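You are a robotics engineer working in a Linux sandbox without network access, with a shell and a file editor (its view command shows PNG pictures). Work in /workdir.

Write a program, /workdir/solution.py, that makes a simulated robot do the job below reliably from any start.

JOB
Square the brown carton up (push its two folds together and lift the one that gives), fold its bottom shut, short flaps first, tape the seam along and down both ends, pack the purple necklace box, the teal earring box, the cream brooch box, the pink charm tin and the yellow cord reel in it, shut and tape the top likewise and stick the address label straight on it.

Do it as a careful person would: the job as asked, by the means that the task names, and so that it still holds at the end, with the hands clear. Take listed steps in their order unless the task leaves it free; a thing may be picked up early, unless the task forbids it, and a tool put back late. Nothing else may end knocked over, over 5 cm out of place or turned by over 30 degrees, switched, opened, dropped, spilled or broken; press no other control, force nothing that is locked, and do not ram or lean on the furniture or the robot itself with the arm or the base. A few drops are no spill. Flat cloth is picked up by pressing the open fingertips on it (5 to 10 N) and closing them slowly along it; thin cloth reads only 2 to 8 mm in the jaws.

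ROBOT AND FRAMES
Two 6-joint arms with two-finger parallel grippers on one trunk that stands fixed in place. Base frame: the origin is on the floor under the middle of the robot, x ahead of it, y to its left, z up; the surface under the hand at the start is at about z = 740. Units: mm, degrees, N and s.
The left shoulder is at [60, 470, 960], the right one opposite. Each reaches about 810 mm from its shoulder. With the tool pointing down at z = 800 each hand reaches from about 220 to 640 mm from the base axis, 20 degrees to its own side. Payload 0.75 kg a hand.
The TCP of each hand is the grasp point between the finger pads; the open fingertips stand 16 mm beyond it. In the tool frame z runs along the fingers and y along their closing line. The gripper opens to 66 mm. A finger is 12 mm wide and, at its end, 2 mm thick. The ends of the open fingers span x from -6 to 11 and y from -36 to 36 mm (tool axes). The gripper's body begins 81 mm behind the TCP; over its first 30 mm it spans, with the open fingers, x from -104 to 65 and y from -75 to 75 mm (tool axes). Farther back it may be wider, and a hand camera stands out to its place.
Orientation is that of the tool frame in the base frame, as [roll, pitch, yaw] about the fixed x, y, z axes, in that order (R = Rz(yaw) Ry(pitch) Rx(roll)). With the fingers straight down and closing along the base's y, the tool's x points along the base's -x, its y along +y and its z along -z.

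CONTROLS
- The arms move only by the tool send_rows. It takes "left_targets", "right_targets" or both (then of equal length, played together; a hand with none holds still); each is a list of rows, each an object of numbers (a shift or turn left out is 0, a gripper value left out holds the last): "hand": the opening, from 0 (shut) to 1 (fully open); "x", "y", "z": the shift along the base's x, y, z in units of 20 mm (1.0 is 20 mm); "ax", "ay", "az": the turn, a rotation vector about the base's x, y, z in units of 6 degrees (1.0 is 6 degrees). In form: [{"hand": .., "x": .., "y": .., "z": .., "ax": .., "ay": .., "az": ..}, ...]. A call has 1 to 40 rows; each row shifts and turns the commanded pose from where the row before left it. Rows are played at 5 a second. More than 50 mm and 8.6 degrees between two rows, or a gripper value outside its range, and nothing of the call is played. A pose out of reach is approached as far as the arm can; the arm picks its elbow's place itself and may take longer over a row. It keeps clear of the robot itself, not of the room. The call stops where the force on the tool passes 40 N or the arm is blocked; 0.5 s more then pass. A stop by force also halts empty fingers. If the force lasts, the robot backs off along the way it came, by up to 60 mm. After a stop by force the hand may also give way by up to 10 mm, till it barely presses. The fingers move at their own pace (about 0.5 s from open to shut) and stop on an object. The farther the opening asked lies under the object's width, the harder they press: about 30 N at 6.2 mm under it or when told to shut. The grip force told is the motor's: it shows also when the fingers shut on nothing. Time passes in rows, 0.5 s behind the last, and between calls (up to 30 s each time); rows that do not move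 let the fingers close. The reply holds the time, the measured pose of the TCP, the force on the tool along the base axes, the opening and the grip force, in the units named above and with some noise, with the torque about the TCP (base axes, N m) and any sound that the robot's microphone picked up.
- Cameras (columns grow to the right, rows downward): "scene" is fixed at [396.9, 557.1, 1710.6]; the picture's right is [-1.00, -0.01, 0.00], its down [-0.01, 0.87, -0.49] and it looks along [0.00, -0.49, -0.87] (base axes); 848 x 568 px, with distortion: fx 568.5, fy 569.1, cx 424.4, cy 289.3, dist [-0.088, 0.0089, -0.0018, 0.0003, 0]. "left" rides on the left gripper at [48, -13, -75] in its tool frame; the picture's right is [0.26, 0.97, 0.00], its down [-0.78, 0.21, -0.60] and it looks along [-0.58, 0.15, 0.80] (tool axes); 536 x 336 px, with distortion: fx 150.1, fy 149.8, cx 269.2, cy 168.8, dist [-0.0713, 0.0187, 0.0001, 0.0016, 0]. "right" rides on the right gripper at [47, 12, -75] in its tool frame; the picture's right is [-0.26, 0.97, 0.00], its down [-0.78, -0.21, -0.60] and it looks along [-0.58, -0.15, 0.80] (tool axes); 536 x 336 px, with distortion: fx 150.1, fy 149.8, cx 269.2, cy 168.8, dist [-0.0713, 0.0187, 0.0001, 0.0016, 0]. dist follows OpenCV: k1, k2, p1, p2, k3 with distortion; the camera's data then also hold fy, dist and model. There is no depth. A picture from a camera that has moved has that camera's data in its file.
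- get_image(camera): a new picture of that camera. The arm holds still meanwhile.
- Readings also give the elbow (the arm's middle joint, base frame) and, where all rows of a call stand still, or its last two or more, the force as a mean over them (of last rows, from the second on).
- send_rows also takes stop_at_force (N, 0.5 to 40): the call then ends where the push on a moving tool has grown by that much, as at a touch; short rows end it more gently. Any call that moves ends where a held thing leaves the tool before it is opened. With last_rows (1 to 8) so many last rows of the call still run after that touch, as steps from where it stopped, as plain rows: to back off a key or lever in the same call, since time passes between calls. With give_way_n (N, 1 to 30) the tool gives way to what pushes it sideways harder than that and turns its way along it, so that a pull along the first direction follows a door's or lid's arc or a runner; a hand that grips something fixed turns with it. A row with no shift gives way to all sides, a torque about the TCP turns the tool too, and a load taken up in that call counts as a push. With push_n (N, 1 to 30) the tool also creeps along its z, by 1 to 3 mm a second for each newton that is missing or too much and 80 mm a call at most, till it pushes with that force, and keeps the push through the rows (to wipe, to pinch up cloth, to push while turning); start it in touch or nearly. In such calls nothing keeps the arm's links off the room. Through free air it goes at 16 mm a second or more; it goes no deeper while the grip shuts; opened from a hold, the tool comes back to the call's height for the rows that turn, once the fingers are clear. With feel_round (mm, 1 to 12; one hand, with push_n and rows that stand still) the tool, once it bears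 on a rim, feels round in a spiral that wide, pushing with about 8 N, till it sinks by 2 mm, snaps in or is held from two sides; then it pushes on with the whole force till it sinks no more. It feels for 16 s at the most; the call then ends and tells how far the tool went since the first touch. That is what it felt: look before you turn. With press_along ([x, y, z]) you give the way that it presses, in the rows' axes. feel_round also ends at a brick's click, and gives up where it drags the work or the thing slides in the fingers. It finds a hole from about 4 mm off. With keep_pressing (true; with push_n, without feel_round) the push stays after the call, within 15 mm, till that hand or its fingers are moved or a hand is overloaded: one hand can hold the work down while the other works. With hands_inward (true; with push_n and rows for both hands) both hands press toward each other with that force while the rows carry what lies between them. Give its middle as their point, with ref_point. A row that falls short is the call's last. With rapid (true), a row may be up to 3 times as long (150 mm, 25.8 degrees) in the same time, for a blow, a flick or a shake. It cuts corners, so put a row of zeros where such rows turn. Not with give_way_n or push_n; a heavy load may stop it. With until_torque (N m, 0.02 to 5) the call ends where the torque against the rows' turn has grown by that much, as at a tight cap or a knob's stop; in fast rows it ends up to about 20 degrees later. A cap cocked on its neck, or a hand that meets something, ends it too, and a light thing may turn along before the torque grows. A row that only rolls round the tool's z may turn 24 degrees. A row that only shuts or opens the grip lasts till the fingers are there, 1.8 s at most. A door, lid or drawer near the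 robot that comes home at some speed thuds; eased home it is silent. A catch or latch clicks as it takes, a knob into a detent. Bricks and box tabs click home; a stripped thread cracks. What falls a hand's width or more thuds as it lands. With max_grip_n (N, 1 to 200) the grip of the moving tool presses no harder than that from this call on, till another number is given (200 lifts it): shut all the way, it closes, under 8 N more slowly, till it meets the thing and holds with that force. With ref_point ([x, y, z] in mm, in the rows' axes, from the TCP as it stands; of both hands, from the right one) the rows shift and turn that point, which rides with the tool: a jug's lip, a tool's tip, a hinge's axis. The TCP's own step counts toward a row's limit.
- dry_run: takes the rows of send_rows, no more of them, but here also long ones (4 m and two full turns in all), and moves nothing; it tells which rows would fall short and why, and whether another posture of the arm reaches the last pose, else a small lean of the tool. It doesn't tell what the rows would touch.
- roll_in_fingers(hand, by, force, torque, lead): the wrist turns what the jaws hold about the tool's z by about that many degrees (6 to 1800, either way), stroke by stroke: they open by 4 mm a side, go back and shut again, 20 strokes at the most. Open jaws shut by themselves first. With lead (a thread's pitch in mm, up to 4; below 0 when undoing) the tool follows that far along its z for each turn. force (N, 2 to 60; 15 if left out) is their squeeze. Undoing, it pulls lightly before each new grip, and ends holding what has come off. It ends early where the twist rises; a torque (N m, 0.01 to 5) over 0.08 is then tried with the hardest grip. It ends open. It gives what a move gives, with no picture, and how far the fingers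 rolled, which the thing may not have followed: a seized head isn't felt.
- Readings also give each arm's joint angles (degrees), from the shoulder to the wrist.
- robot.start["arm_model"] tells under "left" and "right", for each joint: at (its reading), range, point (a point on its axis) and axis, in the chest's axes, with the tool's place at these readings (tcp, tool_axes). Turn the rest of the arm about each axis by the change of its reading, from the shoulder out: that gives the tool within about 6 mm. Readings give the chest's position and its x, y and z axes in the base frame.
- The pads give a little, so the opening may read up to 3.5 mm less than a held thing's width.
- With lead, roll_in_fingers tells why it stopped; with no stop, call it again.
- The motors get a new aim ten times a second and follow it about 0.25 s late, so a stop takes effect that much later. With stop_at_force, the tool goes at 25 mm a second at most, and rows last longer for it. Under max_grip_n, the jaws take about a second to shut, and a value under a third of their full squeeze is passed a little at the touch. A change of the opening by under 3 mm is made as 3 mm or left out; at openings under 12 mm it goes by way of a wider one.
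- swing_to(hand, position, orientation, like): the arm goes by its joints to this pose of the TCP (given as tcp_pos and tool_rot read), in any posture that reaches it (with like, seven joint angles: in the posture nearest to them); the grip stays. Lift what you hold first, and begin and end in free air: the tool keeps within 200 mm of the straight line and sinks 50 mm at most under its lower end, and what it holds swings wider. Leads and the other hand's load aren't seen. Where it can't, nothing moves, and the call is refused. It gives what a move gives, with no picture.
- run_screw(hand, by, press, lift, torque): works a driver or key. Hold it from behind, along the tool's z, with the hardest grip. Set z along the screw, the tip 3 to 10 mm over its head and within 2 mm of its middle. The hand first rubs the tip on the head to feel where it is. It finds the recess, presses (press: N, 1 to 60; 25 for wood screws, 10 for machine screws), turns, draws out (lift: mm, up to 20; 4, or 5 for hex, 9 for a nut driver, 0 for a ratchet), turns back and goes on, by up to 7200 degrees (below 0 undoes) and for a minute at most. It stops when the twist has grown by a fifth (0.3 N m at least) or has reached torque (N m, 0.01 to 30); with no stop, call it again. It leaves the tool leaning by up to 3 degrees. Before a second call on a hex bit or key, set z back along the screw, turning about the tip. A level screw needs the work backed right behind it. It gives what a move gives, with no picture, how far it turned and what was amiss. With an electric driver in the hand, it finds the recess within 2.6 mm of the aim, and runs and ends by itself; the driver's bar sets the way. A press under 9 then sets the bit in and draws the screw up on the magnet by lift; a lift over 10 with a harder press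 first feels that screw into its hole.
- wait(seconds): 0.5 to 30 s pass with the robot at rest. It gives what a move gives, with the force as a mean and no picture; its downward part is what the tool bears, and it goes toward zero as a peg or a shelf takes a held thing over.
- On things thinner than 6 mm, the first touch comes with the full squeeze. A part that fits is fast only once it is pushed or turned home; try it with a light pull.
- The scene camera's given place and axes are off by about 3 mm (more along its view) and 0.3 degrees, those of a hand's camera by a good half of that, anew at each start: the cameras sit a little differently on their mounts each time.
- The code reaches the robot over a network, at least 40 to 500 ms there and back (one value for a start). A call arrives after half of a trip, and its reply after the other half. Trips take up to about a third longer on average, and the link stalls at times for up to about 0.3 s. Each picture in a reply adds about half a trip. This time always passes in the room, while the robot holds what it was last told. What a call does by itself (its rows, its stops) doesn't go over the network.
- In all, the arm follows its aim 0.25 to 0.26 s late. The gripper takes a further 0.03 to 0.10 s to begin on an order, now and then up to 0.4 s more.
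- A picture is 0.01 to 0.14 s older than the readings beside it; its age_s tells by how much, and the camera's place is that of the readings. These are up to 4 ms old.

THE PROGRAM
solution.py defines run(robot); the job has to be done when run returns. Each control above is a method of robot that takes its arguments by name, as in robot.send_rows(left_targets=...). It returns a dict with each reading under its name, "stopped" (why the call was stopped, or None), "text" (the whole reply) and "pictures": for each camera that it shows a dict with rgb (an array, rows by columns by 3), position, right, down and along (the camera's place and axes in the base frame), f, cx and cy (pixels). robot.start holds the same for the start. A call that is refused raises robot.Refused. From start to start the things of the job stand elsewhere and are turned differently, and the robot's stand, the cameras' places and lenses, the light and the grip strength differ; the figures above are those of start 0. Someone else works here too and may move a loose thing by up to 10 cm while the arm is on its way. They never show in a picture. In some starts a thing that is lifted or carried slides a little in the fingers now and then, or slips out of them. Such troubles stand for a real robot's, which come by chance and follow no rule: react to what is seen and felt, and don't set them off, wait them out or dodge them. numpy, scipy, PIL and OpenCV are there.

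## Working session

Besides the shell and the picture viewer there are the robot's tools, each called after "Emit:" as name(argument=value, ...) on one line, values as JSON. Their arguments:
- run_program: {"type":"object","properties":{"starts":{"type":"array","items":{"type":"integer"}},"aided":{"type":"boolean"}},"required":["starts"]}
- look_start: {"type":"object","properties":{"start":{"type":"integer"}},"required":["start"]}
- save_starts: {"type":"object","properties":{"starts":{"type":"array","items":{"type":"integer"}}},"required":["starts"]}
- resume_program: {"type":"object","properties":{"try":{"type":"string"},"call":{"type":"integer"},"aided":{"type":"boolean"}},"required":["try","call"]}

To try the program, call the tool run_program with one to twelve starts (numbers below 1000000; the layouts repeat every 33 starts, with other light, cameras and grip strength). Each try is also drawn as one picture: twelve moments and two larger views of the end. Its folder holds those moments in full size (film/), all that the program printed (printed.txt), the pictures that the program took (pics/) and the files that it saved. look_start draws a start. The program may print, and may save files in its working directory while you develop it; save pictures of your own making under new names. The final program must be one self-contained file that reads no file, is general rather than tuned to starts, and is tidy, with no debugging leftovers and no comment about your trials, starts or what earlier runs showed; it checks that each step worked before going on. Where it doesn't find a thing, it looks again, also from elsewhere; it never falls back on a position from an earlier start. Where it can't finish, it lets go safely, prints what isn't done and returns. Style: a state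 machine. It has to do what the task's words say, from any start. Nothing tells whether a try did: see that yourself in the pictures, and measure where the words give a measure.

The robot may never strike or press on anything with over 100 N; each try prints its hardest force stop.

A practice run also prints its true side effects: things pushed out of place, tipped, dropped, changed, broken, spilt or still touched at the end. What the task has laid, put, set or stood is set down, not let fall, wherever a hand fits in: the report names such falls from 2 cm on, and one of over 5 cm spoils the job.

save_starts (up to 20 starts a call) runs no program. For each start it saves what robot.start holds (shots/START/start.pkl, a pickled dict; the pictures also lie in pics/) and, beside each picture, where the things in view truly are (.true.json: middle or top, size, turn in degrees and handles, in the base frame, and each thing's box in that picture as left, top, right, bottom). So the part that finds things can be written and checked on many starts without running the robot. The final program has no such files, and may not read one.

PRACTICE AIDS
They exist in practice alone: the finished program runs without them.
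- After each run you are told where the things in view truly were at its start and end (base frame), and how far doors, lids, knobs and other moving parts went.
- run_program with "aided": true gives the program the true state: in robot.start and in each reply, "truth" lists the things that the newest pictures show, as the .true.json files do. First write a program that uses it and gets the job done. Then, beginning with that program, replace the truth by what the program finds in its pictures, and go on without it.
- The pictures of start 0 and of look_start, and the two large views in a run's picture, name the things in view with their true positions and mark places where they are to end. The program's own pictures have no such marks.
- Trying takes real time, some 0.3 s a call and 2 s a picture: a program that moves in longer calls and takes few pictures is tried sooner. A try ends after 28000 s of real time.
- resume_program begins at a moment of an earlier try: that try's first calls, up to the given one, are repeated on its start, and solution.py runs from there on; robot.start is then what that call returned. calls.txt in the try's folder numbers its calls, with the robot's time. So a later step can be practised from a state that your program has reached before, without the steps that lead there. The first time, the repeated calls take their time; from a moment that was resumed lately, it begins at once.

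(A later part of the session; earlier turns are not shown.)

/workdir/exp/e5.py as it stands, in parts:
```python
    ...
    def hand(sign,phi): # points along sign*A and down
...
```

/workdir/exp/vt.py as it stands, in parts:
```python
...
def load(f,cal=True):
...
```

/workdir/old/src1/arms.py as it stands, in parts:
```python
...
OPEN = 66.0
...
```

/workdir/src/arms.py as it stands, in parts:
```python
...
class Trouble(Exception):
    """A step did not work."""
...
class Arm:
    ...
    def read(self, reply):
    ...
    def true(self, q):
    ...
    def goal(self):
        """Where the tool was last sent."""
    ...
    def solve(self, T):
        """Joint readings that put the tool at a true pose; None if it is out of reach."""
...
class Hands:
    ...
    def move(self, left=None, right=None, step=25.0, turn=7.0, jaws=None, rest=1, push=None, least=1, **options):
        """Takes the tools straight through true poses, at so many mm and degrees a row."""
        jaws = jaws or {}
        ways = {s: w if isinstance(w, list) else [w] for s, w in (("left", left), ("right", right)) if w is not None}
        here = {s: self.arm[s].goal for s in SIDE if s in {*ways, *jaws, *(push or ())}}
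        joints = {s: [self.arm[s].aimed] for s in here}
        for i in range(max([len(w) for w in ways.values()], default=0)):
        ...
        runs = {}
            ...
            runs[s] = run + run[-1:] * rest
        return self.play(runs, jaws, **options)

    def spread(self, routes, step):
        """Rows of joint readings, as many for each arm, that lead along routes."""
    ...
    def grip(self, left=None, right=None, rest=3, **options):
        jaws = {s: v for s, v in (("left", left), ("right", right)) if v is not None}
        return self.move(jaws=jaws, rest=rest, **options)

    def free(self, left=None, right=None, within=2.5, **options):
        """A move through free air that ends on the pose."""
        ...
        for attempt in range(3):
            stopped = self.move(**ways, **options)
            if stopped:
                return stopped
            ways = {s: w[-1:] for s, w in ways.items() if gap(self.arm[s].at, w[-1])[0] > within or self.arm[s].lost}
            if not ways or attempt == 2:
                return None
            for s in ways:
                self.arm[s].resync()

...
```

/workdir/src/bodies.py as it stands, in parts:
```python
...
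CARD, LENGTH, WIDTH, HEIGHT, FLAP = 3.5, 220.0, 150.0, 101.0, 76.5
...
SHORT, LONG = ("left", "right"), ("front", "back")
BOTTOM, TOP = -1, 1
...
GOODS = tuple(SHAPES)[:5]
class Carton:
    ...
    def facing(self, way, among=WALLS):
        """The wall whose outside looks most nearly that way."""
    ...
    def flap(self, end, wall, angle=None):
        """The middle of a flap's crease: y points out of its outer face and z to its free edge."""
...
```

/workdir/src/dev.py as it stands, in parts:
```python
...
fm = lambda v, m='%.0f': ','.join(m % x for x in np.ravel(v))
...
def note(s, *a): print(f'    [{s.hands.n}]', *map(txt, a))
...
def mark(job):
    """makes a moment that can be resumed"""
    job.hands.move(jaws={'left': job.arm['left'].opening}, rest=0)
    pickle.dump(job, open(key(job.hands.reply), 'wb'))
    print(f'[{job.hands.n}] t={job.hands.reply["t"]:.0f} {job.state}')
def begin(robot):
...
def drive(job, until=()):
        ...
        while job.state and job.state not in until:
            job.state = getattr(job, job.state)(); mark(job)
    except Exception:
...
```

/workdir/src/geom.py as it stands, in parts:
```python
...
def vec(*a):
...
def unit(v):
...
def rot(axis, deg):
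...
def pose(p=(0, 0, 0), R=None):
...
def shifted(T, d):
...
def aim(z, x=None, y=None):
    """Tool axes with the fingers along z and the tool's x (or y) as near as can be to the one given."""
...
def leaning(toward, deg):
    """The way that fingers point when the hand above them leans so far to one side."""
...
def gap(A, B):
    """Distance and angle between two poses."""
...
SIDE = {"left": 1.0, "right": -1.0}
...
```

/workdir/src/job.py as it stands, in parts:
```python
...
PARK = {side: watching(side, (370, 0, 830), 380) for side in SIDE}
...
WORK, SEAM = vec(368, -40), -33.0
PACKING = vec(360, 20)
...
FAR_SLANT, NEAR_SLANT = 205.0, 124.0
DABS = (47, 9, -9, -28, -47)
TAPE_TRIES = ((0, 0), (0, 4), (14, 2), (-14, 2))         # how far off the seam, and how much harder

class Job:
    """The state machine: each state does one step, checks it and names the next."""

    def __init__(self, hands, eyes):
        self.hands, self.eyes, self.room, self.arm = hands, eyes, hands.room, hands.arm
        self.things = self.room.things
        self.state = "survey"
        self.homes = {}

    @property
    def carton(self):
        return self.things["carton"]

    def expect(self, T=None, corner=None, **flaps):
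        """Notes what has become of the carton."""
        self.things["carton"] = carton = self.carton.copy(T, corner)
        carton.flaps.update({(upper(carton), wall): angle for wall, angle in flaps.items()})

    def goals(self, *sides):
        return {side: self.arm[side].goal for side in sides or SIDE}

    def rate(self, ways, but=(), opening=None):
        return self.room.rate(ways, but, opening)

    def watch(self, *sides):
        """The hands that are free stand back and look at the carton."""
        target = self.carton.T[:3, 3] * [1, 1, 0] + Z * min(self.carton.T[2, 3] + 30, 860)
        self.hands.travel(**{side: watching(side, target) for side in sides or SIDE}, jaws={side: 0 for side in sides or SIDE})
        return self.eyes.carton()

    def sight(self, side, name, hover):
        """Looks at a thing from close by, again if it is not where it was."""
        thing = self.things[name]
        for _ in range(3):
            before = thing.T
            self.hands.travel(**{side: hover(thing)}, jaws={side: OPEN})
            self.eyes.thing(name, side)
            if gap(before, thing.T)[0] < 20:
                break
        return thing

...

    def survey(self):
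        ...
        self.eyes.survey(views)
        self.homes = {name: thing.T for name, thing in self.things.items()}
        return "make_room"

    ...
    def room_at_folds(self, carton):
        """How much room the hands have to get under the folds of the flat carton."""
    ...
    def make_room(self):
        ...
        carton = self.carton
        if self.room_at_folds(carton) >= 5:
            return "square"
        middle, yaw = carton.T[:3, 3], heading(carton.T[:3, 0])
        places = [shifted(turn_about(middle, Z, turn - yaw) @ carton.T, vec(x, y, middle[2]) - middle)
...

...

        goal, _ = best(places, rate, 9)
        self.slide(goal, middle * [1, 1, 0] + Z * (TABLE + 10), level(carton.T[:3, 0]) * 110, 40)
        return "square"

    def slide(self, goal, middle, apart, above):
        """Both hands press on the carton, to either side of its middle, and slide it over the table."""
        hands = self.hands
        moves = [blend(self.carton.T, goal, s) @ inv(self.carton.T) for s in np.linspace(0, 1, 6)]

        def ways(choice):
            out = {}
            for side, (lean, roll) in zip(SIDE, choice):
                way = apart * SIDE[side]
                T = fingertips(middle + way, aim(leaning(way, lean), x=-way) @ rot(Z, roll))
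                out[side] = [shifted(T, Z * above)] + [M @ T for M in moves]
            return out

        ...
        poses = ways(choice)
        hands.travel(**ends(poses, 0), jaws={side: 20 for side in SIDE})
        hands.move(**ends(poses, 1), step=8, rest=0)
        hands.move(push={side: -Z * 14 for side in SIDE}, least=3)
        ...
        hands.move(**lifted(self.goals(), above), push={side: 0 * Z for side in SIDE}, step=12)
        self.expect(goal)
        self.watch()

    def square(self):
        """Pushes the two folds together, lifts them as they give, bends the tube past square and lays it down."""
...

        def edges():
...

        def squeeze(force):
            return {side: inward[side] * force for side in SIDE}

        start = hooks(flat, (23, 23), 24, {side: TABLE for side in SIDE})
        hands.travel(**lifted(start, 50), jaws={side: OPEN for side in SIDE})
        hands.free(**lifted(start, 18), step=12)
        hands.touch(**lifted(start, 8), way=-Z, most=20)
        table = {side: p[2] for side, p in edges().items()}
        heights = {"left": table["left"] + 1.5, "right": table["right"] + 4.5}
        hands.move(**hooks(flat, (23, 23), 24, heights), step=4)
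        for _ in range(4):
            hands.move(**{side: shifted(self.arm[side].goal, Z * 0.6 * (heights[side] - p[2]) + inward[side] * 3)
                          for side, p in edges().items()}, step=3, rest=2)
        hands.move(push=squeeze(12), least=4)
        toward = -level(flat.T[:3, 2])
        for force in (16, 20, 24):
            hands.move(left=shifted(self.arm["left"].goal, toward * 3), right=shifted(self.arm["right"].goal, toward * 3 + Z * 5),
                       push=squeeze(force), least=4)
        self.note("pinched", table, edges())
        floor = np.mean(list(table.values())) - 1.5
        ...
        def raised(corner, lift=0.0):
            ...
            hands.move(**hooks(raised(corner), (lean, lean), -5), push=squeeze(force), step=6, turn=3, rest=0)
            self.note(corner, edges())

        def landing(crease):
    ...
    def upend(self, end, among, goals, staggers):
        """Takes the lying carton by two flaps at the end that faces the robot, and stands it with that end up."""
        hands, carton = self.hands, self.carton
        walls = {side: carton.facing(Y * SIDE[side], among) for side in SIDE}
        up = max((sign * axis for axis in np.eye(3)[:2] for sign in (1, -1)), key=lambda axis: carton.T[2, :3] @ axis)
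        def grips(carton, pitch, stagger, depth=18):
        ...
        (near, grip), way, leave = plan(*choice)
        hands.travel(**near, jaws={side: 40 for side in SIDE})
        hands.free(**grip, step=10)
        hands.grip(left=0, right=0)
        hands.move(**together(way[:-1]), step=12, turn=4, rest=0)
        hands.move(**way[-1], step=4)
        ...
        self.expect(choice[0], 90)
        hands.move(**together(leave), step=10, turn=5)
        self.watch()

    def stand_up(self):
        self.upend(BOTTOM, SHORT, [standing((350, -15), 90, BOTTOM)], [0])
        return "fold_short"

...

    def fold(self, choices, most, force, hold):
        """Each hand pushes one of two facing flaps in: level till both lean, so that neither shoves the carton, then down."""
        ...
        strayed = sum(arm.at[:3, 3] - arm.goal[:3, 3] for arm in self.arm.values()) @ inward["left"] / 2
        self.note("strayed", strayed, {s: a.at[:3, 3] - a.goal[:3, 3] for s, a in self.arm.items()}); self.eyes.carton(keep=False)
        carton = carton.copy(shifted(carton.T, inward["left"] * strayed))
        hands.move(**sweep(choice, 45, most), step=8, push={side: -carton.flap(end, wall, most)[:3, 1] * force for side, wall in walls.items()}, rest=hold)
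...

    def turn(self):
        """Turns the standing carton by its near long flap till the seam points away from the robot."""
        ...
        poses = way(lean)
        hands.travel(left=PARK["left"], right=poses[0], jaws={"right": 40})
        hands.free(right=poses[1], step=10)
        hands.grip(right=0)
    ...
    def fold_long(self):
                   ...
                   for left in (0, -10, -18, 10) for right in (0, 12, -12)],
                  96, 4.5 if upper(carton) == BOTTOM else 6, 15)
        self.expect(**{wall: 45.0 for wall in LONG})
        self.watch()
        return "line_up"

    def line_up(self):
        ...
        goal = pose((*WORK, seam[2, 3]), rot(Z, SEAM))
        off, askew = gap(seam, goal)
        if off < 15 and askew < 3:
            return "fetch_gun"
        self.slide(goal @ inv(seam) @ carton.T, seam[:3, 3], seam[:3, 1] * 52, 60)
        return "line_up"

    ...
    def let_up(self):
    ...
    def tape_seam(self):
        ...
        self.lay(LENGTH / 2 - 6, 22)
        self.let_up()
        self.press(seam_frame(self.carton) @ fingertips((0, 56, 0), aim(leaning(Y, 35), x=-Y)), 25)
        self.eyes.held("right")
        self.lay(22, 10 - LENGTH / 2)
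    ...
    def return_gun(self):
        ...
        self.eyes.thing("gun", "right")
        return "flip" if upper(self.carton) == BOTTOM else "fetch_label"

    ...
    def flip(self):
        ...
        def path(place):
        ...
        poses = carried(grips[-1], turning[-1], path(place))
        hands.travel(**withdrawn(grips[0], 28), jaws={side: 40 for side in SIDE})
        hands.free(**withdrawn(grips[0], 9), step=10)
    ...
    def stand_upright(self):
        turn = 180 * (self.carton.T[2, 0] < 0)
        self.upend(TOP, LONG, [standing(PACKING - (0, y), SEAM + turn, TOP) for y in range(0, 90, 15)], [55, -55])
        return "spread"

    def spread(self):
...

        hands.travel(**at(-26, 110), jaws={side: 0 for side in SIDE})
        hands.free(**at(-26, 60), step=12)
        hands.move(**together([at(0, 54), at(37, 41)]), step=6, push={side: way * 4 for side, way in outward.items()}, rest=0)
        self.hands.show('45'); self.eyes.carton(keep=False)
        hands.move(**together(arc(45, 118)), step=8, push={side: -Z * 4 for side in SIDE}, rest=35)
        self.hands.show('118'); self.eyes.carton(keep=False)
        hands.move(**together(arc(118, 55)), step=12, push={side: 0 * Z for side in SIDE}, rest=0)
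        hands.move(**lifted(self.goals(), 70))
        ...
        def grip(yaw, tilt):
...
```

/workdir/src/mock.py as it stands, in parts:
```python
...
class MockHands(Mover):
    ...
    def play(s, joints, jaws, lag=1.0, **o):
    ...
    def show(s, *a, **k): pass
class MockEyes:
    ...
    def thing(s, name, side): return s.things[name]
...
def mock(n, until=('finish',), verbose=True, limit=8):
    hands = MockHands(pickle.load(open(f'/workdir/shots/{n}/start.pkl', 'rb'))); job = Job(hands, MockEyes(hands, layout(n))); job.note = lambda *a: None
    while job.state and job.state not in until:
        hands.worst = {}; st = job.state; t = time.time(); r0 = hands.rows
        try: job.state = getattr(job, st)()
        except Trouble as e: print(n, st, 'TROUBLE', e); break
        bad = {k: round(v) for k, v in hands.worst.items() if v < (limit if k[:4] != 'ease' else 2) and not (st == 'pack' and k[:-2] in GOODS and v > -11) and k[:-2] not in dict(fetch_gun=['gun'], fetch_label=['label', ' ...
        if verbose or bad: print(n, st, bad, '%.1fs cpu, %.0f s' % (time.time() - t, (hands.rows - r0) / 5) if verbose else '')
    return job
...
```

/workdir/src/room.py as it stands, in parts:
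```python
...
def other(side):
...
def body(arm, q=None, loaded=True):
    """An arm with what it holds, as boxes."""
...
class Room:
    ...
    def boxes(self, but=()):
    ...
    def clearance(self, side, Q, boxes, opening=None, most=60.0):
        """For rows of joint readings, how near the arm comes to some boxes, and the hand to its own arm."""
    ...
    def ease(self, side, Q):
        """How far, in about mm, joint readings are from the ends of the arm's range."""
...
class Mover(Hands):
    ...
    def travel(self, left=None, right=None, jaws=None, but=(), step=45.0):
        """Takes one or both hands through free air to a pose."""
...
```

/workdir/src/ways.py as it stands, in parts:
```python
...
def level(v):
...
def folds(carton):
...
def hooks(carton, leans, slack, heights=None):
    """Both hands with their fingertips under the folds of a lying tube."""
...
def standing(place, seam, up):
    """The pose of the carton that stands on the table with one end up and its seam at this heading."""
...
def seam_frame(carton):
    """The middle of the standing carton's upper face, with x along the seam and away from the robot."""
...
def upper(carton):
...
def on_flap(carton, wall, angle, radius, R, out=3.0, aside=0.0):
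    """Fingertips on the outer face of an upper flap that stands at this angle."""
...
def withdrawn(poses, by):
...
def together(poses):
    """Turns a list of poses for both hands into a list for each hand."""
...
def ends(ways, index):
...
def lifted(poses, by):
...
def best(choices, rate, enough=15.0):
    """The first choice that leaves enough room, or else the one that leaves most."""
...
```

View /workdir/v/m.png

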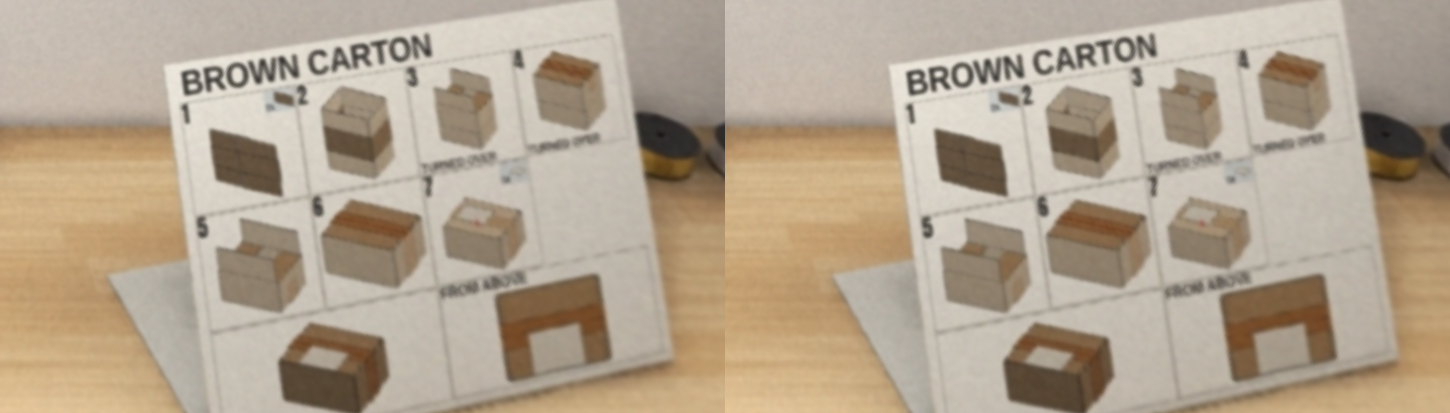

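```bash
cd /workdir; cp -r src old/src_090
python3 - <<'E'
import re
s=open('/workdir/src/arms.py').read()
s=s.replace('''        return self.play(runs, jaws, **options)

    def spread''','''        if stopped := self.play(runs, jaws, **options):
            raise Trouble(stopped)

    def spread''')
s=s.replace('''            stopped = self.move(**ways, **options)
            if stopped:
                return stopped
            ways = {s: w[-1:] for s, w in ways.items() if gap(self.arm[s].at, w[-1])[0] > within or self.arm[s].lost}
            if not ways or attempt == 2:
                return None
''','''            self.move(**ways, **options)
            ways = {s: w[-1:] for s, w in ways.items() if gap(self.arm[s].at, w[-1])[0] > within or self.arm[s].lost}
            if not ways or attempt == 2:
                return
''')
s=s.replace("        return self.move(jaws=jaws, rest=rest, **options)","        self.move(jaws=jaws, rest=rest, **options)")
open('/workdir/src/arms.py','w').write(s)

s=open('/workdir/src/job.py').read()
a=s.index('class Job:'); b=s.index('    @property\n    def carton')
s=s[:a]+'''class Job:
    """The state machine. Each state does one step and names the next; check looks at the carton and finds what it needs."""

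    def __init__(self, hands, eyes):
        self.hands, self.eyes, self.room, self.arm = hands, eyes, hands.room, hands.arm
        self.things = self.room.things
        self.state = "survey"
        self.homes, self.taped, self.packed, self.labelled = {}, [], [], False
        self.tries = collections.Counter()

    def step(self):
        stage = self.state, len(self.taped), len(self.packed)
        self.tries[stage] += self.state not in ("check", "recover")
        try:
            self.state = "give_up" if self.tries[stage] > MOST_TRIES else getattr(self, self.state)()
        except Trouble as trouble:
            print(f"{self.state}: {trouble}")
            self.state = "give_up" if self.state in ("check", "recover") else "recover"

    def check(self):
        """Looks at the carton and names the step that it needs next."""
        carton = self.watch()
        if abs(carton.T[2, 2]) < 0.7:
            if self.taped:
                return "stand_upright"
            return "stand_up" if carton.corner > 55 else "square" if self.room_at_folds(carton) >= 3 else "make_room"
        end = upper(carton)
        short, long = (min(carton.flaps[end, wall] for wall in pair) for pair in (SHORT, LONG))
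        off, askew = gap(seam_frame(carton), pose((*WORK, seam_frame(carton)[2, 3]), rot(Z, SEAM)))
        if end in self.taped:
            return "flip" if end == BOTTOM else "finish" if self.labelled else "fetch_label"
        if end == TOP and len(self.packed) < len(GOODS):
            return "spread" if max(carton.flaps[end, wall] for wall in LONG) > -45 else "pack"
        if long < 30:
            return "fold_short" if short < 84 else "turn" if end == BOTTOM and (off > 25 or askew > 8) else "fold_long"
        return "line_up" if off > 15 or askew > 3 else "fetch_gun"

    def recover(self):
        """Stops pressing, lets go of the carton and draws both hands back."""
        hands = self.hands
        for arm in self.arm.values():
            if not arm.load and arm.jaws < 12 and arm.squeeze > 5:
                hands.grip(**{arm.side: 25})
        hands.move(push={side: 0 * Z for side in SIDE}, least=3)
        for side, arm in self.arm.items():
            ways = [shifted(arm.goal, way * 40) for way in (unit(Z - arm.goal[:3, 2] + 1e-6), Z, -arm.goal[:3, 2], Y * SIDE[side])]
            way, room = best(ways, lambda T: self.rate({side: [T]}), 5)
            if room > -100:
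                hands.move(**{side: way}, step=8)
        return "return_gun" if self.arm["right"].load else "check"

'''+s[b:]
s=s.replace('''DABS = (47''','''MOST_TRIES = 4
DABS = (47''')
s=s.replace('''    def sight(self, side, name, hover):''','''    def approach(self, poses, opening):
        """Brings the hands near the carton, and makes sure that it is still where it was."""
        carton = self.carton
        self.hands.travel(**poses, jaws={side: opening for side in poses})
        off, askew = gap(self.eyes.carton().T, carton.T)
        if off > 12 or askew > 5:
            raise Trouble("the carton has been moved")
        self.things["carton"] = carton

    def sight(self, side, name, hover):''')
s=s.replace('''        self.homes = {name: thing.T for name, thing in self.things.items()}
        return "make_room"''','''        self.homes = {name: thing.T for name, thing in self.things.items()}
        return "check"''')
s=s.replace('''        if self.room_at_folds(carton) >= 5:
            return "square"
''','')
s=s.replace('''level(carton.T[:3, 0]) * 110, 40)
        return "square"''','''level(carton.T[:3, 0]) * 110, 40)
        return "check"''')
s=s.replace("        hands.travel(**ends(poses, 0), jaws={side: 20 for side in SIDE})\n","        self.approach(ends(poses, 0), 20)\n")
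s=s.replace("        self.expect(goal)\n        self.watch()\n\n    def square","        self.expect(goal)\n\n    def square")
# square
s=s.replace('''        hands.travel(**lifted(start, 50), jaws={side: OPEN for side in SIDE})
        hands.free(**lifted(start, 18), step=12)''','''        self.approach(lifted(start, 50), OPEN)
        hands.free(**lifted(start, 18), step=12)''')
s=s.replace('''        heights = {"left": table["left"] + 1.5, "right": table["right"] + 4.5}
        hands.move(**hooks(flat, (23, 23), 24, heights), step=4)
        for _ in range(4):
            hands.move(**{side: shifted(self.arm[side].goal, Z * 0.6 * (heights[side] - p[2]) + inward[side] * 3)
                          for side, p in edges().items()}, step=3, rest=2)
        hands.move(push=squeeze(12), least=4)
''','''        heights = {"left": table["left"] - 1, "right": table["right"] + 4}
        hands.move(**hooks(flat, (23, 23), 24, heights), step=4)
        for _ in range(4):
            rise = Z * 0.6 * (heights["right"] - edges()["right"][2])
            hands.move(**{side: shifted(T, inward[side] * 3 + rise * (side == "right")) for side, T in self.goals().items()}, step=3, rest=2)
            self.note(edges())
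        hands.move(push=squeeze(12, 3), least=4)
        self.note(edges())
''')
s=s.replace('''        def squeeze(force):
            return {side: inward[side] * force for side in SIDE}

        start''','''        def squeeze(force, down=0):
            return {side: inward[side] * force - Z * down * (side == "left") for side in SIDE}

        def hooked(tube):
            apart, wanted = (np.linalg.norm(both["left"] - both["right"]) for both in (edges(), folds(tube)))
            if apart < wanted - 18:
                raise Trouble("a hand has slipped off its fold")

        start''')
s=s.replace('''                       push=squeeze(force), least=4)
        self.note("pinched", table, edges())''','''                       push=squeeze(force, 3), least=4)
        self.note("pinched", table, edges())
        hooked(flat)''')
s=s.replace('''            self.note(corner, edges())
''','''            self.note(corner, np.linalg.norm(edges()["left"] - edges()["right"]) - np.linalg.norm(folds(raised(corner))["left"] - folds(raised(corner))["right"]))
            hooked(raised(corner))
''')
s=s.replace('''        self.watch()
        return "stand_up"''','''        return "check"''')
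# upend
s=s.replace('''        hands.travel(**near, jaws={side: 40 for side in SIDE})
        hands.free(**grip, step=10)
        hands.grip(left=0, right=0)
''','''        self.approach(near, 40)
        hands.free(**grip, step=10)
        hands.grip(left=0, right=0)
        self.note("jaws", [arm.jaws for arm in self.arm.values()])
''')
s=s.replace('''        hands.move(**together(leave), step=10, turn=5)
        self.watch()
''','''        hands.move(**together(leave), step=10, turn=5)
        return "check"
''')
s=s.replace('''        self.upend(BOTTOM, SHORT, [standing((350, -15), 90, BOTTOM)], [0])
        return "fold_short"''','''        return self.upend(BOTTOM, SHORT, [standing((350, -15), 90, BOTTOM)], [0])''')
s=s.replace('''        self.upend(TOP, LONG, [standing(PACKING - (0, y), SEAM + turn, TOP) for y in range(0, 90, 15)], [55, -55])
        return "spread"''','''        return self.upend(TOP, LONG, [standing(PACKING - (0, y), SEAM + turn, TOP) for y in range(0, 90, 15)], [55, -55])''')
# fold
a=s.index('    def fold(self'); b=s.index('    def turn(self')
s=s[:a]+'''    def fold(self, choices, singly, jointly, force, but):
        """Bends two facing flaps in: one by one, with the other hand bracing the carton, and then both on together."""
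        hands, carton = self.hands, self.carton
        end = upper(carton)

        def at(choice, angle, out=0.0, up=0.0):
            poses = {}
            for side, (wall, leans, aside, x) in choice.items():
                outward = carton.wall(wall)[:3, 1]
                R = aim(rot(outward, aside) @ leaning(outward, np.interp(angle, *leans)), x=x)
                radius = np.interp(angle, (0, 25, 45, 90, 165), (44, 46, 52, 48, 40))
                T = on_flap(carton, wall, angle, radius, R) if angle >= 0 else shifted(on_flap(carton, wall, angle, FLAP, R), -Z * (FLAP - radius))
                poses[side] = shifted(T, outward * out + Z * up)
            return poses

        def bend(sides, start, stop, force, **options):
            poses = together([at(choice, angle) for angle in np.linspace(start, stop, 2 + round(abs(stop - start)) // 12)])
            hands.move(**{side: poses[side] for side in sides}, **options,
                       push={side: -carton.flap(end, choice[side][0], stop)[:3, 1] * force for side in sides})

        def rate(choice):
            poses = [at(choice, first, 28, 55), at(choice, first, 20)] + [at(choice, angle) for angle in np.linspace(first, jointly or singly, 6)]
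            return min(self.rate(together(poses), but, 0), self.rate(together([at(choice, 0, 12, -50)]), but, 0))

        first = min(0, *(carton.flaps[end, wall] for wall, *_ in choices[0].values()))
        choice, room = best(choices, rate, 8)
        self.note([c[2] for c in choice.values()], room)
        self.approach(at(choice, first, 28, 55), 0)
        hands.free(**at(choice, first, 20), step=12)
        if first < -10:
            bend(SIDE, first, -10, 1, step=8, rest=0)
        for side in SIDE:
            brace = other(side)
            hands.move(**{side: at(choice, 0, 12)[side], brace: at(choice, 0, 12, -50)[brace]}, step=12, rest=0)
            hands.move(**{side: at(choice, 0)[side], brace: at(choice, 0, 1, -50)[brace]}, step=6, rest=0)
            bend([side], 0, 35, force / 2, step=6, rest=0)
            bend([side], 35, singly, force, step=8, rest=5 if jointly else 15)
            self.eyes.carton(keep=False)
            bend([side], singly, 20, 0, step=14, rest=0)
            hands.move(**{side: at(choice, 0, 12)[side], brace: at(choice, 0, 12, -50)[brace]}, step=12, rest=0)
        if jointly:
            hands.move(**at(choice, 0, 12), step=12, rest=0)
            bend(SIDE, 20, 90, force / 2, step=8, rest=0)
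            bend(SIDE, 90, jointly, force, step=8, rest=30)
            self.eyes.carton(keep=False)
            bend(SIDE, jointly, 50, 0, step=12, rest=0)
        hands.move(**at(choice, 0, 20, 50))

    def fold_short(self):
        """Bends both short flaps far in, so that they come to rest shut."""
        carton = self.carton
        walls = {side: carton.facing(vec(-0.5, 1, 0) * SIDE[side], SHORT) for side in SIDE}
        crease = np.cross(Z, carton.wall(walls["left"])[:3, 1])
        crease *= np.sign(crease @ -X)
        leans = (90, 140, 175), (15, 0, -6)
        self.fold([{"left": (walls["left"], leans, left, crease * a), "right": (walls["right"], leans, right, crease * b)}
                   for left, right in ((0, 0), (0, 8), (0, -8), (0, 15), (0, -15), (0, 25), (0, -25)) for a in (1, -1) for b in (1, -1)],
                  88, 165, 3, SHORT + GOODS)
        self.expect(**{wall: 90.0 for wall in SHORT})
        return "check"

'''+s[b:]
s=s.replace('''        hands.travel(left=PARK["left"], right=poses[0], jaws={"right": 40})
''','''        self.approach({"right": poses[0]}, 40)
''')
s=s.replace('''        self.expect(goal)
        self.watch()
        return "fold_long"''','''        self.expect(goal)
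        return "check"''')
s=s.replace('''                  96, 4.5 if upper(carton) == BOTTOM else 6, 15)
        self.expect(**{wall: 45.0 for wall in LONG})
        self.watch()
        return "line_up"''','''                  96, None, 4.5 if upper(carton) == BOTTOM else 6, ("carton",) + GOODS)
        self.expect(**{wall: 45.0 for wall in LONG})
        return "check"''')
s=s.replace('''        off, askew = gap(seam, goal)
        if off < 15 and askew < 3:
            return "fetch_gun"
''','')
s=s.replace('''seam[:3, 1] * 52, 60)
        return "line_up"''','''seam[:3, 1] * 52, 60)
        return "check"''')
s=s.replace('''        self.let_up()
        return "return_gun"''','''        self.let_up()
        self.taped.append(upper(self.carton))
        return "return_gun"''')
s=s.replace('''        return "flip" if upper(self.carton) == BOTTOM else "fetch_label"''','''        return "check"''')
s=s.replace('''        hands = self.hands
        carton = self.watch()
        askew''','''        hands, carton = self.hands, self.carton
        askew''')
s=s.replace("        hands.travel(**withdrawn(grips[0], 28), jaws={side: 40 for side in SIDE})","        self.approach(withdrawn(grips[0], 28), 40)")
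s=s.replace('''        self.watch()
        return "stand_upright"''','''        return "check"''')
s=s.replace("        hands.travel(**at(-26, 110), jaws={side: 0 for side in SIDE})","        self.approach(at(-26, 110), 0)")
s=s.replace('''        self.hands.show('45'); self.eyes.carton(keep=False)
''','').replace("        self.hands.show('118'); self.eyes.carton(keep=False)\n","        self.eyes.carton(keep=False)\n")
s=s.replace('''        self.watch()
        self.packed = []
        return "pack"''','''        return "check"''')
s=s.replace('''        self.eyes.carton()
        if len(self.packed) < len(GOODS):
            return "pack"
        self.watch()
        return "fold_short"''','''        return "check"''')
s=s.replace('''        self.watch()
        return "finish"''','''        self.labelled = True
        return "check"''')
open('/workdir/src/job.py','w').write(s)

s=open('/workdir/src/dev.py').read()
s=s.replace("job.state = getattr(job, job.state)(); mark(job)","job.step(); mark(job)").replace("while job.state and job.state not in until:","while job.state and job.state not in until and job.state != 'give_up':")
s=s.replace("    job.hands.move(jaws={'left': job.arm['left'].opening}, rest=0)\n","    if job.state == 'check': return\n    job.hands.play({'left': [(job.arm['left'].aimed, job.arm['left'].push)]}, {})\n")
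open('/workdir/src/dev.py','w').write(s)
s=open('/workdir/src/mock.py').read()
s=s.replace("except Trouble as e: print(n, st, 'TROUBLE', e); break","except Trouble as e: print(n, st, 'TROUBLE', e); break\n        seen[st] += 1\n        if st != 'check' and seen[st] > 7: print(n, st, 'LOOP'); break").replace("    while job.state and job.state not in until:","    seen = collections.Counter()\n    while job.state and job.state not in until:")
s=s.replace("job.note = lambda *a: None","job.note = (lambda *a: print('     ', *map(txt, a))) if 'NOTE' in os.environ else lambda *a: None")
s=s.replace("    out = {}\n    f = f'/workdir/layouts/{n}.json'\n    if os.path.exists(f): return json.load(open(f))\n    for cam in ('scene', 'left', 'right'):\n        for t in json.load(open(f'/workdir/shots/{n}/pics/000_{cam}.true.json'))['things']: out[t['name']] = t\n","    out = json.load(open(f'/workdir/layouts/{n}.json'))\n")
open('/workdir/src/mock.py','w').write(s)
E
grep -n "watch()" src/job.py; python3 exp/lay.py >/dev/null; cd src; NOTE=1 python3 mock.py "[7]" finish v | grep -v roll | cut -c1-150
```

```text
45:        carton = self.watch()
7 survey {} 0.8s cpu, 36 s
7 check {} 0.1s cpu, 3 s
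      ((7, 0), (7, 0)) 12.4
7 make_room {} 2.9s cpu, 11 s
7 check {} 0.1s cpu, 2 s
      {l:380.0,214.0,747.0 r:380.0,-174.0,752.0}
      {l:380.0,211.0,747.0 r:380.0,-171.0,752.0}
      {l:380.0,208.0,747.0 r:380.0,-168.0,752.0}
      {l:380.0,205.0,747.0 r:380.0,-165.0,752.0}
      {l:380.0,205.0,747.0 r:380.0,-165.0,752.0}
      pinched {l:748.0 r:748.0} {l:371.0,205.0,747.0 r:371.0,-165.0,767.0}
      15 -5.0
      25 -5.0
      35 -5.0
      45 -5.0
      60 -5.0
      80 -5.0
      100 -5.0
7 square {} 1.0s cpu, 50 s
7 check {} 0.1s cpu, 2 s
      350.0,-15.0,866.0 (22, 0) 13.7
      jaws [0, 0]
7 stand_up {} 5.6s cpu, 26 s
7 check {} 0.1s cpu, 3 s
      [0, 0] 1.1
7 fold_short {} 1.2s cpu, 46 s
7 check {} 0.1s cpu, 3 s
7 turn {} 0.1s cpu, 13 s
7 check {} 0.1s cpu, 2 s
      [-10, 0] 11.2
7 fold_long {} 0.6s cpu, 36 s
7 check {} 0.1s cpu, 4 s
7 fetch_gun {} 0.2s cpu, 17 s
7 hold_flaps {} 0.1s cpu, 12 s
7 tape_far_end {} 0.4s cpu, 23 s
7 tape_seam {} 0.8s cpu, 34 s
7 tape_near_end {} 0.3s cpu, 21 s
7 return_gun {} 0.5s cpu, 17 s
7 check {} 0.1s cpu, 6 s
      (465, 0) 11.3 7.3
7 flip {} 0.8s cpu, 24 s
7 check {} 0.2s cpu, 5 s
      360.0,20.0,792.2 (30, -55) 8.5
      jaws [0, 0]
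7 stand_upright {} 2.3s cpu, 24 s
7 check {} 0.1s cpu, 3 s
7 spread {} 0.4s cpu, 24 s
7 check {} 0.1s cpu, 4 s
      necklace box 0 -10 1 4.8
      necklace box 28.0,-0.0,-80.5 90.0
7 pack {'necklace box l': -12} 0.5s cpu, 30 s
7 check {} 0.1s cpu, 5 s
      earring box 0 0 -1 9.0
      earring box -29.0,32.0,-78.5 -90.0
7 pack {} 0.4s cpu, 27 s
7 check {} 0.1s cpu, 2 s
      brooch box 0 0 1 9.0
      brooch box -29.0,-32.0,-79.5 90.0
7 pack {} 0.5s cpu, 29 s
7 check {} 0.1s cpu, 5 s
      charm tin 0 0 1 21.6
      charm tin -0.0,28.0,-45.0 90.0
7 pack {} 0.5s cpu, 27 s
7 check {} 0.1s cpu, 5 s
      cord reel 0 0 1 11.0
      cord reel -0.0,-28.0,-46.5 90.0
7 pack {} 0.5s cpu, 27 s
7 check {} 0.1s cpu, 5 s
      [0, 15] 4.9
7 fold_short {} 1.1s cpu, 48 s
7 check {} 0.1s cpu, 4 s
      [0, 0] 8.9
7 fold_long {} 0.6s cpu, 39 s
7 check {} 0.1s cpu, 4 s
      ((15, 0), (15, 90)) 10.2
7 line_up {} 0.5s cpu, 16 s
7 check {} 0.1s cpu, 8 s
7 fetch_gun {} 0.2s cpu, 17 s
7 hold_flaps {} 0.1s cpu, 12 s
7 tape_far_end {} 0.3s cpu, 23 s
7 tape_seam {} 0.8s cpu, 34 s
7 tape_near_end {} 0.3s cpu, 21 s
7 return_gun {} 0.2s cpu, 16 s
7 check {} 0.1s cpu, 6 s
      (45, -25, -1) 15.1
7 fetch_label {} 0.2s cpu, 15 s
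      -1.0,-0.0,0.0,0.0,0.0,-1.0,0.0,26.0,0.0,0.0,1.0,0.0,0.0,0.0,0.0,1.0 9.0
7 lay_label {} 0.2s cpu, 17 s
      (0, 22, 1) 12.5
7 stick_label {} 0.4s cpu, 38 s
7 check {} 0.1s cpu, 3 s
```

```bash
cd /workdir/src; cat > ../exp/h2.py <<'E'
import sys; sys.path[:0]=['/workdir/src']
from mock import *
import job as J
def explain(room,ways,but,opening):
    runs={s:np.array([room.arm[s].solve(T) for T in w]) for s,w in ways.items()}
    out=''
    for s,run in runs.items():
        out+=f'\n   {s[0]} ease {fm([room.ease(s,q) for q in run])} clear {fm(room.clearance(s,run,room.boxes(but),opening))}'
    if len(runs)==2: out+='\n   mutual '+fm([room.clearance('left',l,body(room.arm['right'],r),opening)[0] for l,r in zip(runs['left'],runs['right'])])
    return out
if __name__=='__main__':
    j=mock(7,('fold_short',),False)
    old=j.rate; n=[0]
    def rate(ways,but=(),opening=None):
        r=old(ways,but,opening); n[0]+=1
        if r>-100 and n[0]<=16 and len(ways['left'])>1: print(n[0],round(r,1),explain(j.room,ways,but,opening))
        return r
    j.rate=rate; j.fold_short()
E
python3 ../exp/h2.py
```

```text
1 1.1 
   l ease 48,55,52,48,44,41,36,35 clear 60,55,51,42,22,15,13,1
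   r ease 49,56,56,52,49,45,41,39 clear 60,55,51,42,22,15,13,1
   mutual 60,60,60,60,35,21,12,29
3 1.1 
   l ease 48,55,52,48,44,41,36,35 clear 60,55,51,42,22,15,13,1
   r ease 31,30,32,35,37,38,41,39 clear 60,55,51,42,22,15,13,1
   mutual 60,60,60,60,35,21,12,29
5 1.1 
   l ease 35,34,36,39,40,41,36,35 clear 60,55,51,42,22,15,13,1
   r ease 49,56,56,52,49,45,41,39 clear 60,55,51,42,22,15,13,1
   mutual 60,60,60,60,35,21,12,29
7 1.1 
   l ease 35,34,36,39,40,41,36,35 clear 60,55,51,42,22,15,13,1
   r ease 31,30,32,35,37,38,41,39 clear 60,55,51,42,22,15,13,1
   mutual 60,60,60,60,35,21,12,29
9 1.1 
   l ease 48,55,52,48,44,41,36,35 clear 60,55,51,42,22,15,13,1
   r ease 57,48,49,50,48,46,44,42 clear 60,47,40,31,8,3,1,1
   mutual 60,60,60,60,35,20,12,29
11 -0.6 
   l ease 48,55,52,48,44,41,36,35 clear 60,55,51,42,22,15,13,1
   r ease 36,36,38,41,43,45,44,42 clear 60,48,44,42,34,20,3,-1
   mutual 60,60,60,60,35,20,12,29
13 1.1 
   l ease 35,34,36,39,40,41,36,35 clear 60,55,51,42,22,15,13,1
   r ease 57,48,49,50,48,46,44,42 clear 60,47,40,31,8,3,1,1
   mutual 60,60,60,60,34,20,12,29
15 -0.6 
   l ease 35,34,36,39,40,41,36,35 clear 60,55,51,42,22,15,13,1
   r ease 36,36,38,41,43,45,44,42 clear 60,48,44,42,34,20,3,-1
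   mutual 60,60,60,60,34,20,12,29
```

```bash
cd /workdir; python3 - <<'E'
s=open('/workdir/src/job.py').read()
s=s.replace("for left, right in ((0, 0), (0, 8), (0, -8), (0, 15), (0, -15), (0, 25), (0, -25)) for a in (1, -1) for b in (1, -1)],","for right in (4, -4, 15, -15, 25, -25) for left in (4, -4) for a in (1, -1) for b in (1, -1)],")
s=s.replace("choice, room = best(choices, rate, 8)\n        self.note([c[2]","choice, room = best(choices, rate, 5 if jointly else 8)\n        self.note([c[2]")
open('/workdir/src/job.py','w').write(s)
E
cat > solution.py <<'E'
import sys; sys.path[:0]=['/workdir/src','/workdir/exp']
from dev import *
def run(robot):
    out=sys.stdout; sys.stdout=open('log.txt','w',buffering=1)
    j=begin(robot); drive(j,('finish',))
    sys.stdout=out; print(j.state, j.taped, len(j.packed))
E
cd src; NOTE=1 python3 mock.py "[7]" finish v | grep -B1 fold_ | cut -c1-150
```

```text
      [4, 4] 3.7
7 fold_short {} 1.9s cpu, 51 s
--
      [-10, 0] 11.2
7 fold_long {} 0.6s cpu, 36 s
--
      [4, 15] 4.9
7 fold_short {} 1.3s cpu, 48 s
--
      [0, 0] 8.9
7 fold_long {} 0.6s cpu, 39 s
```

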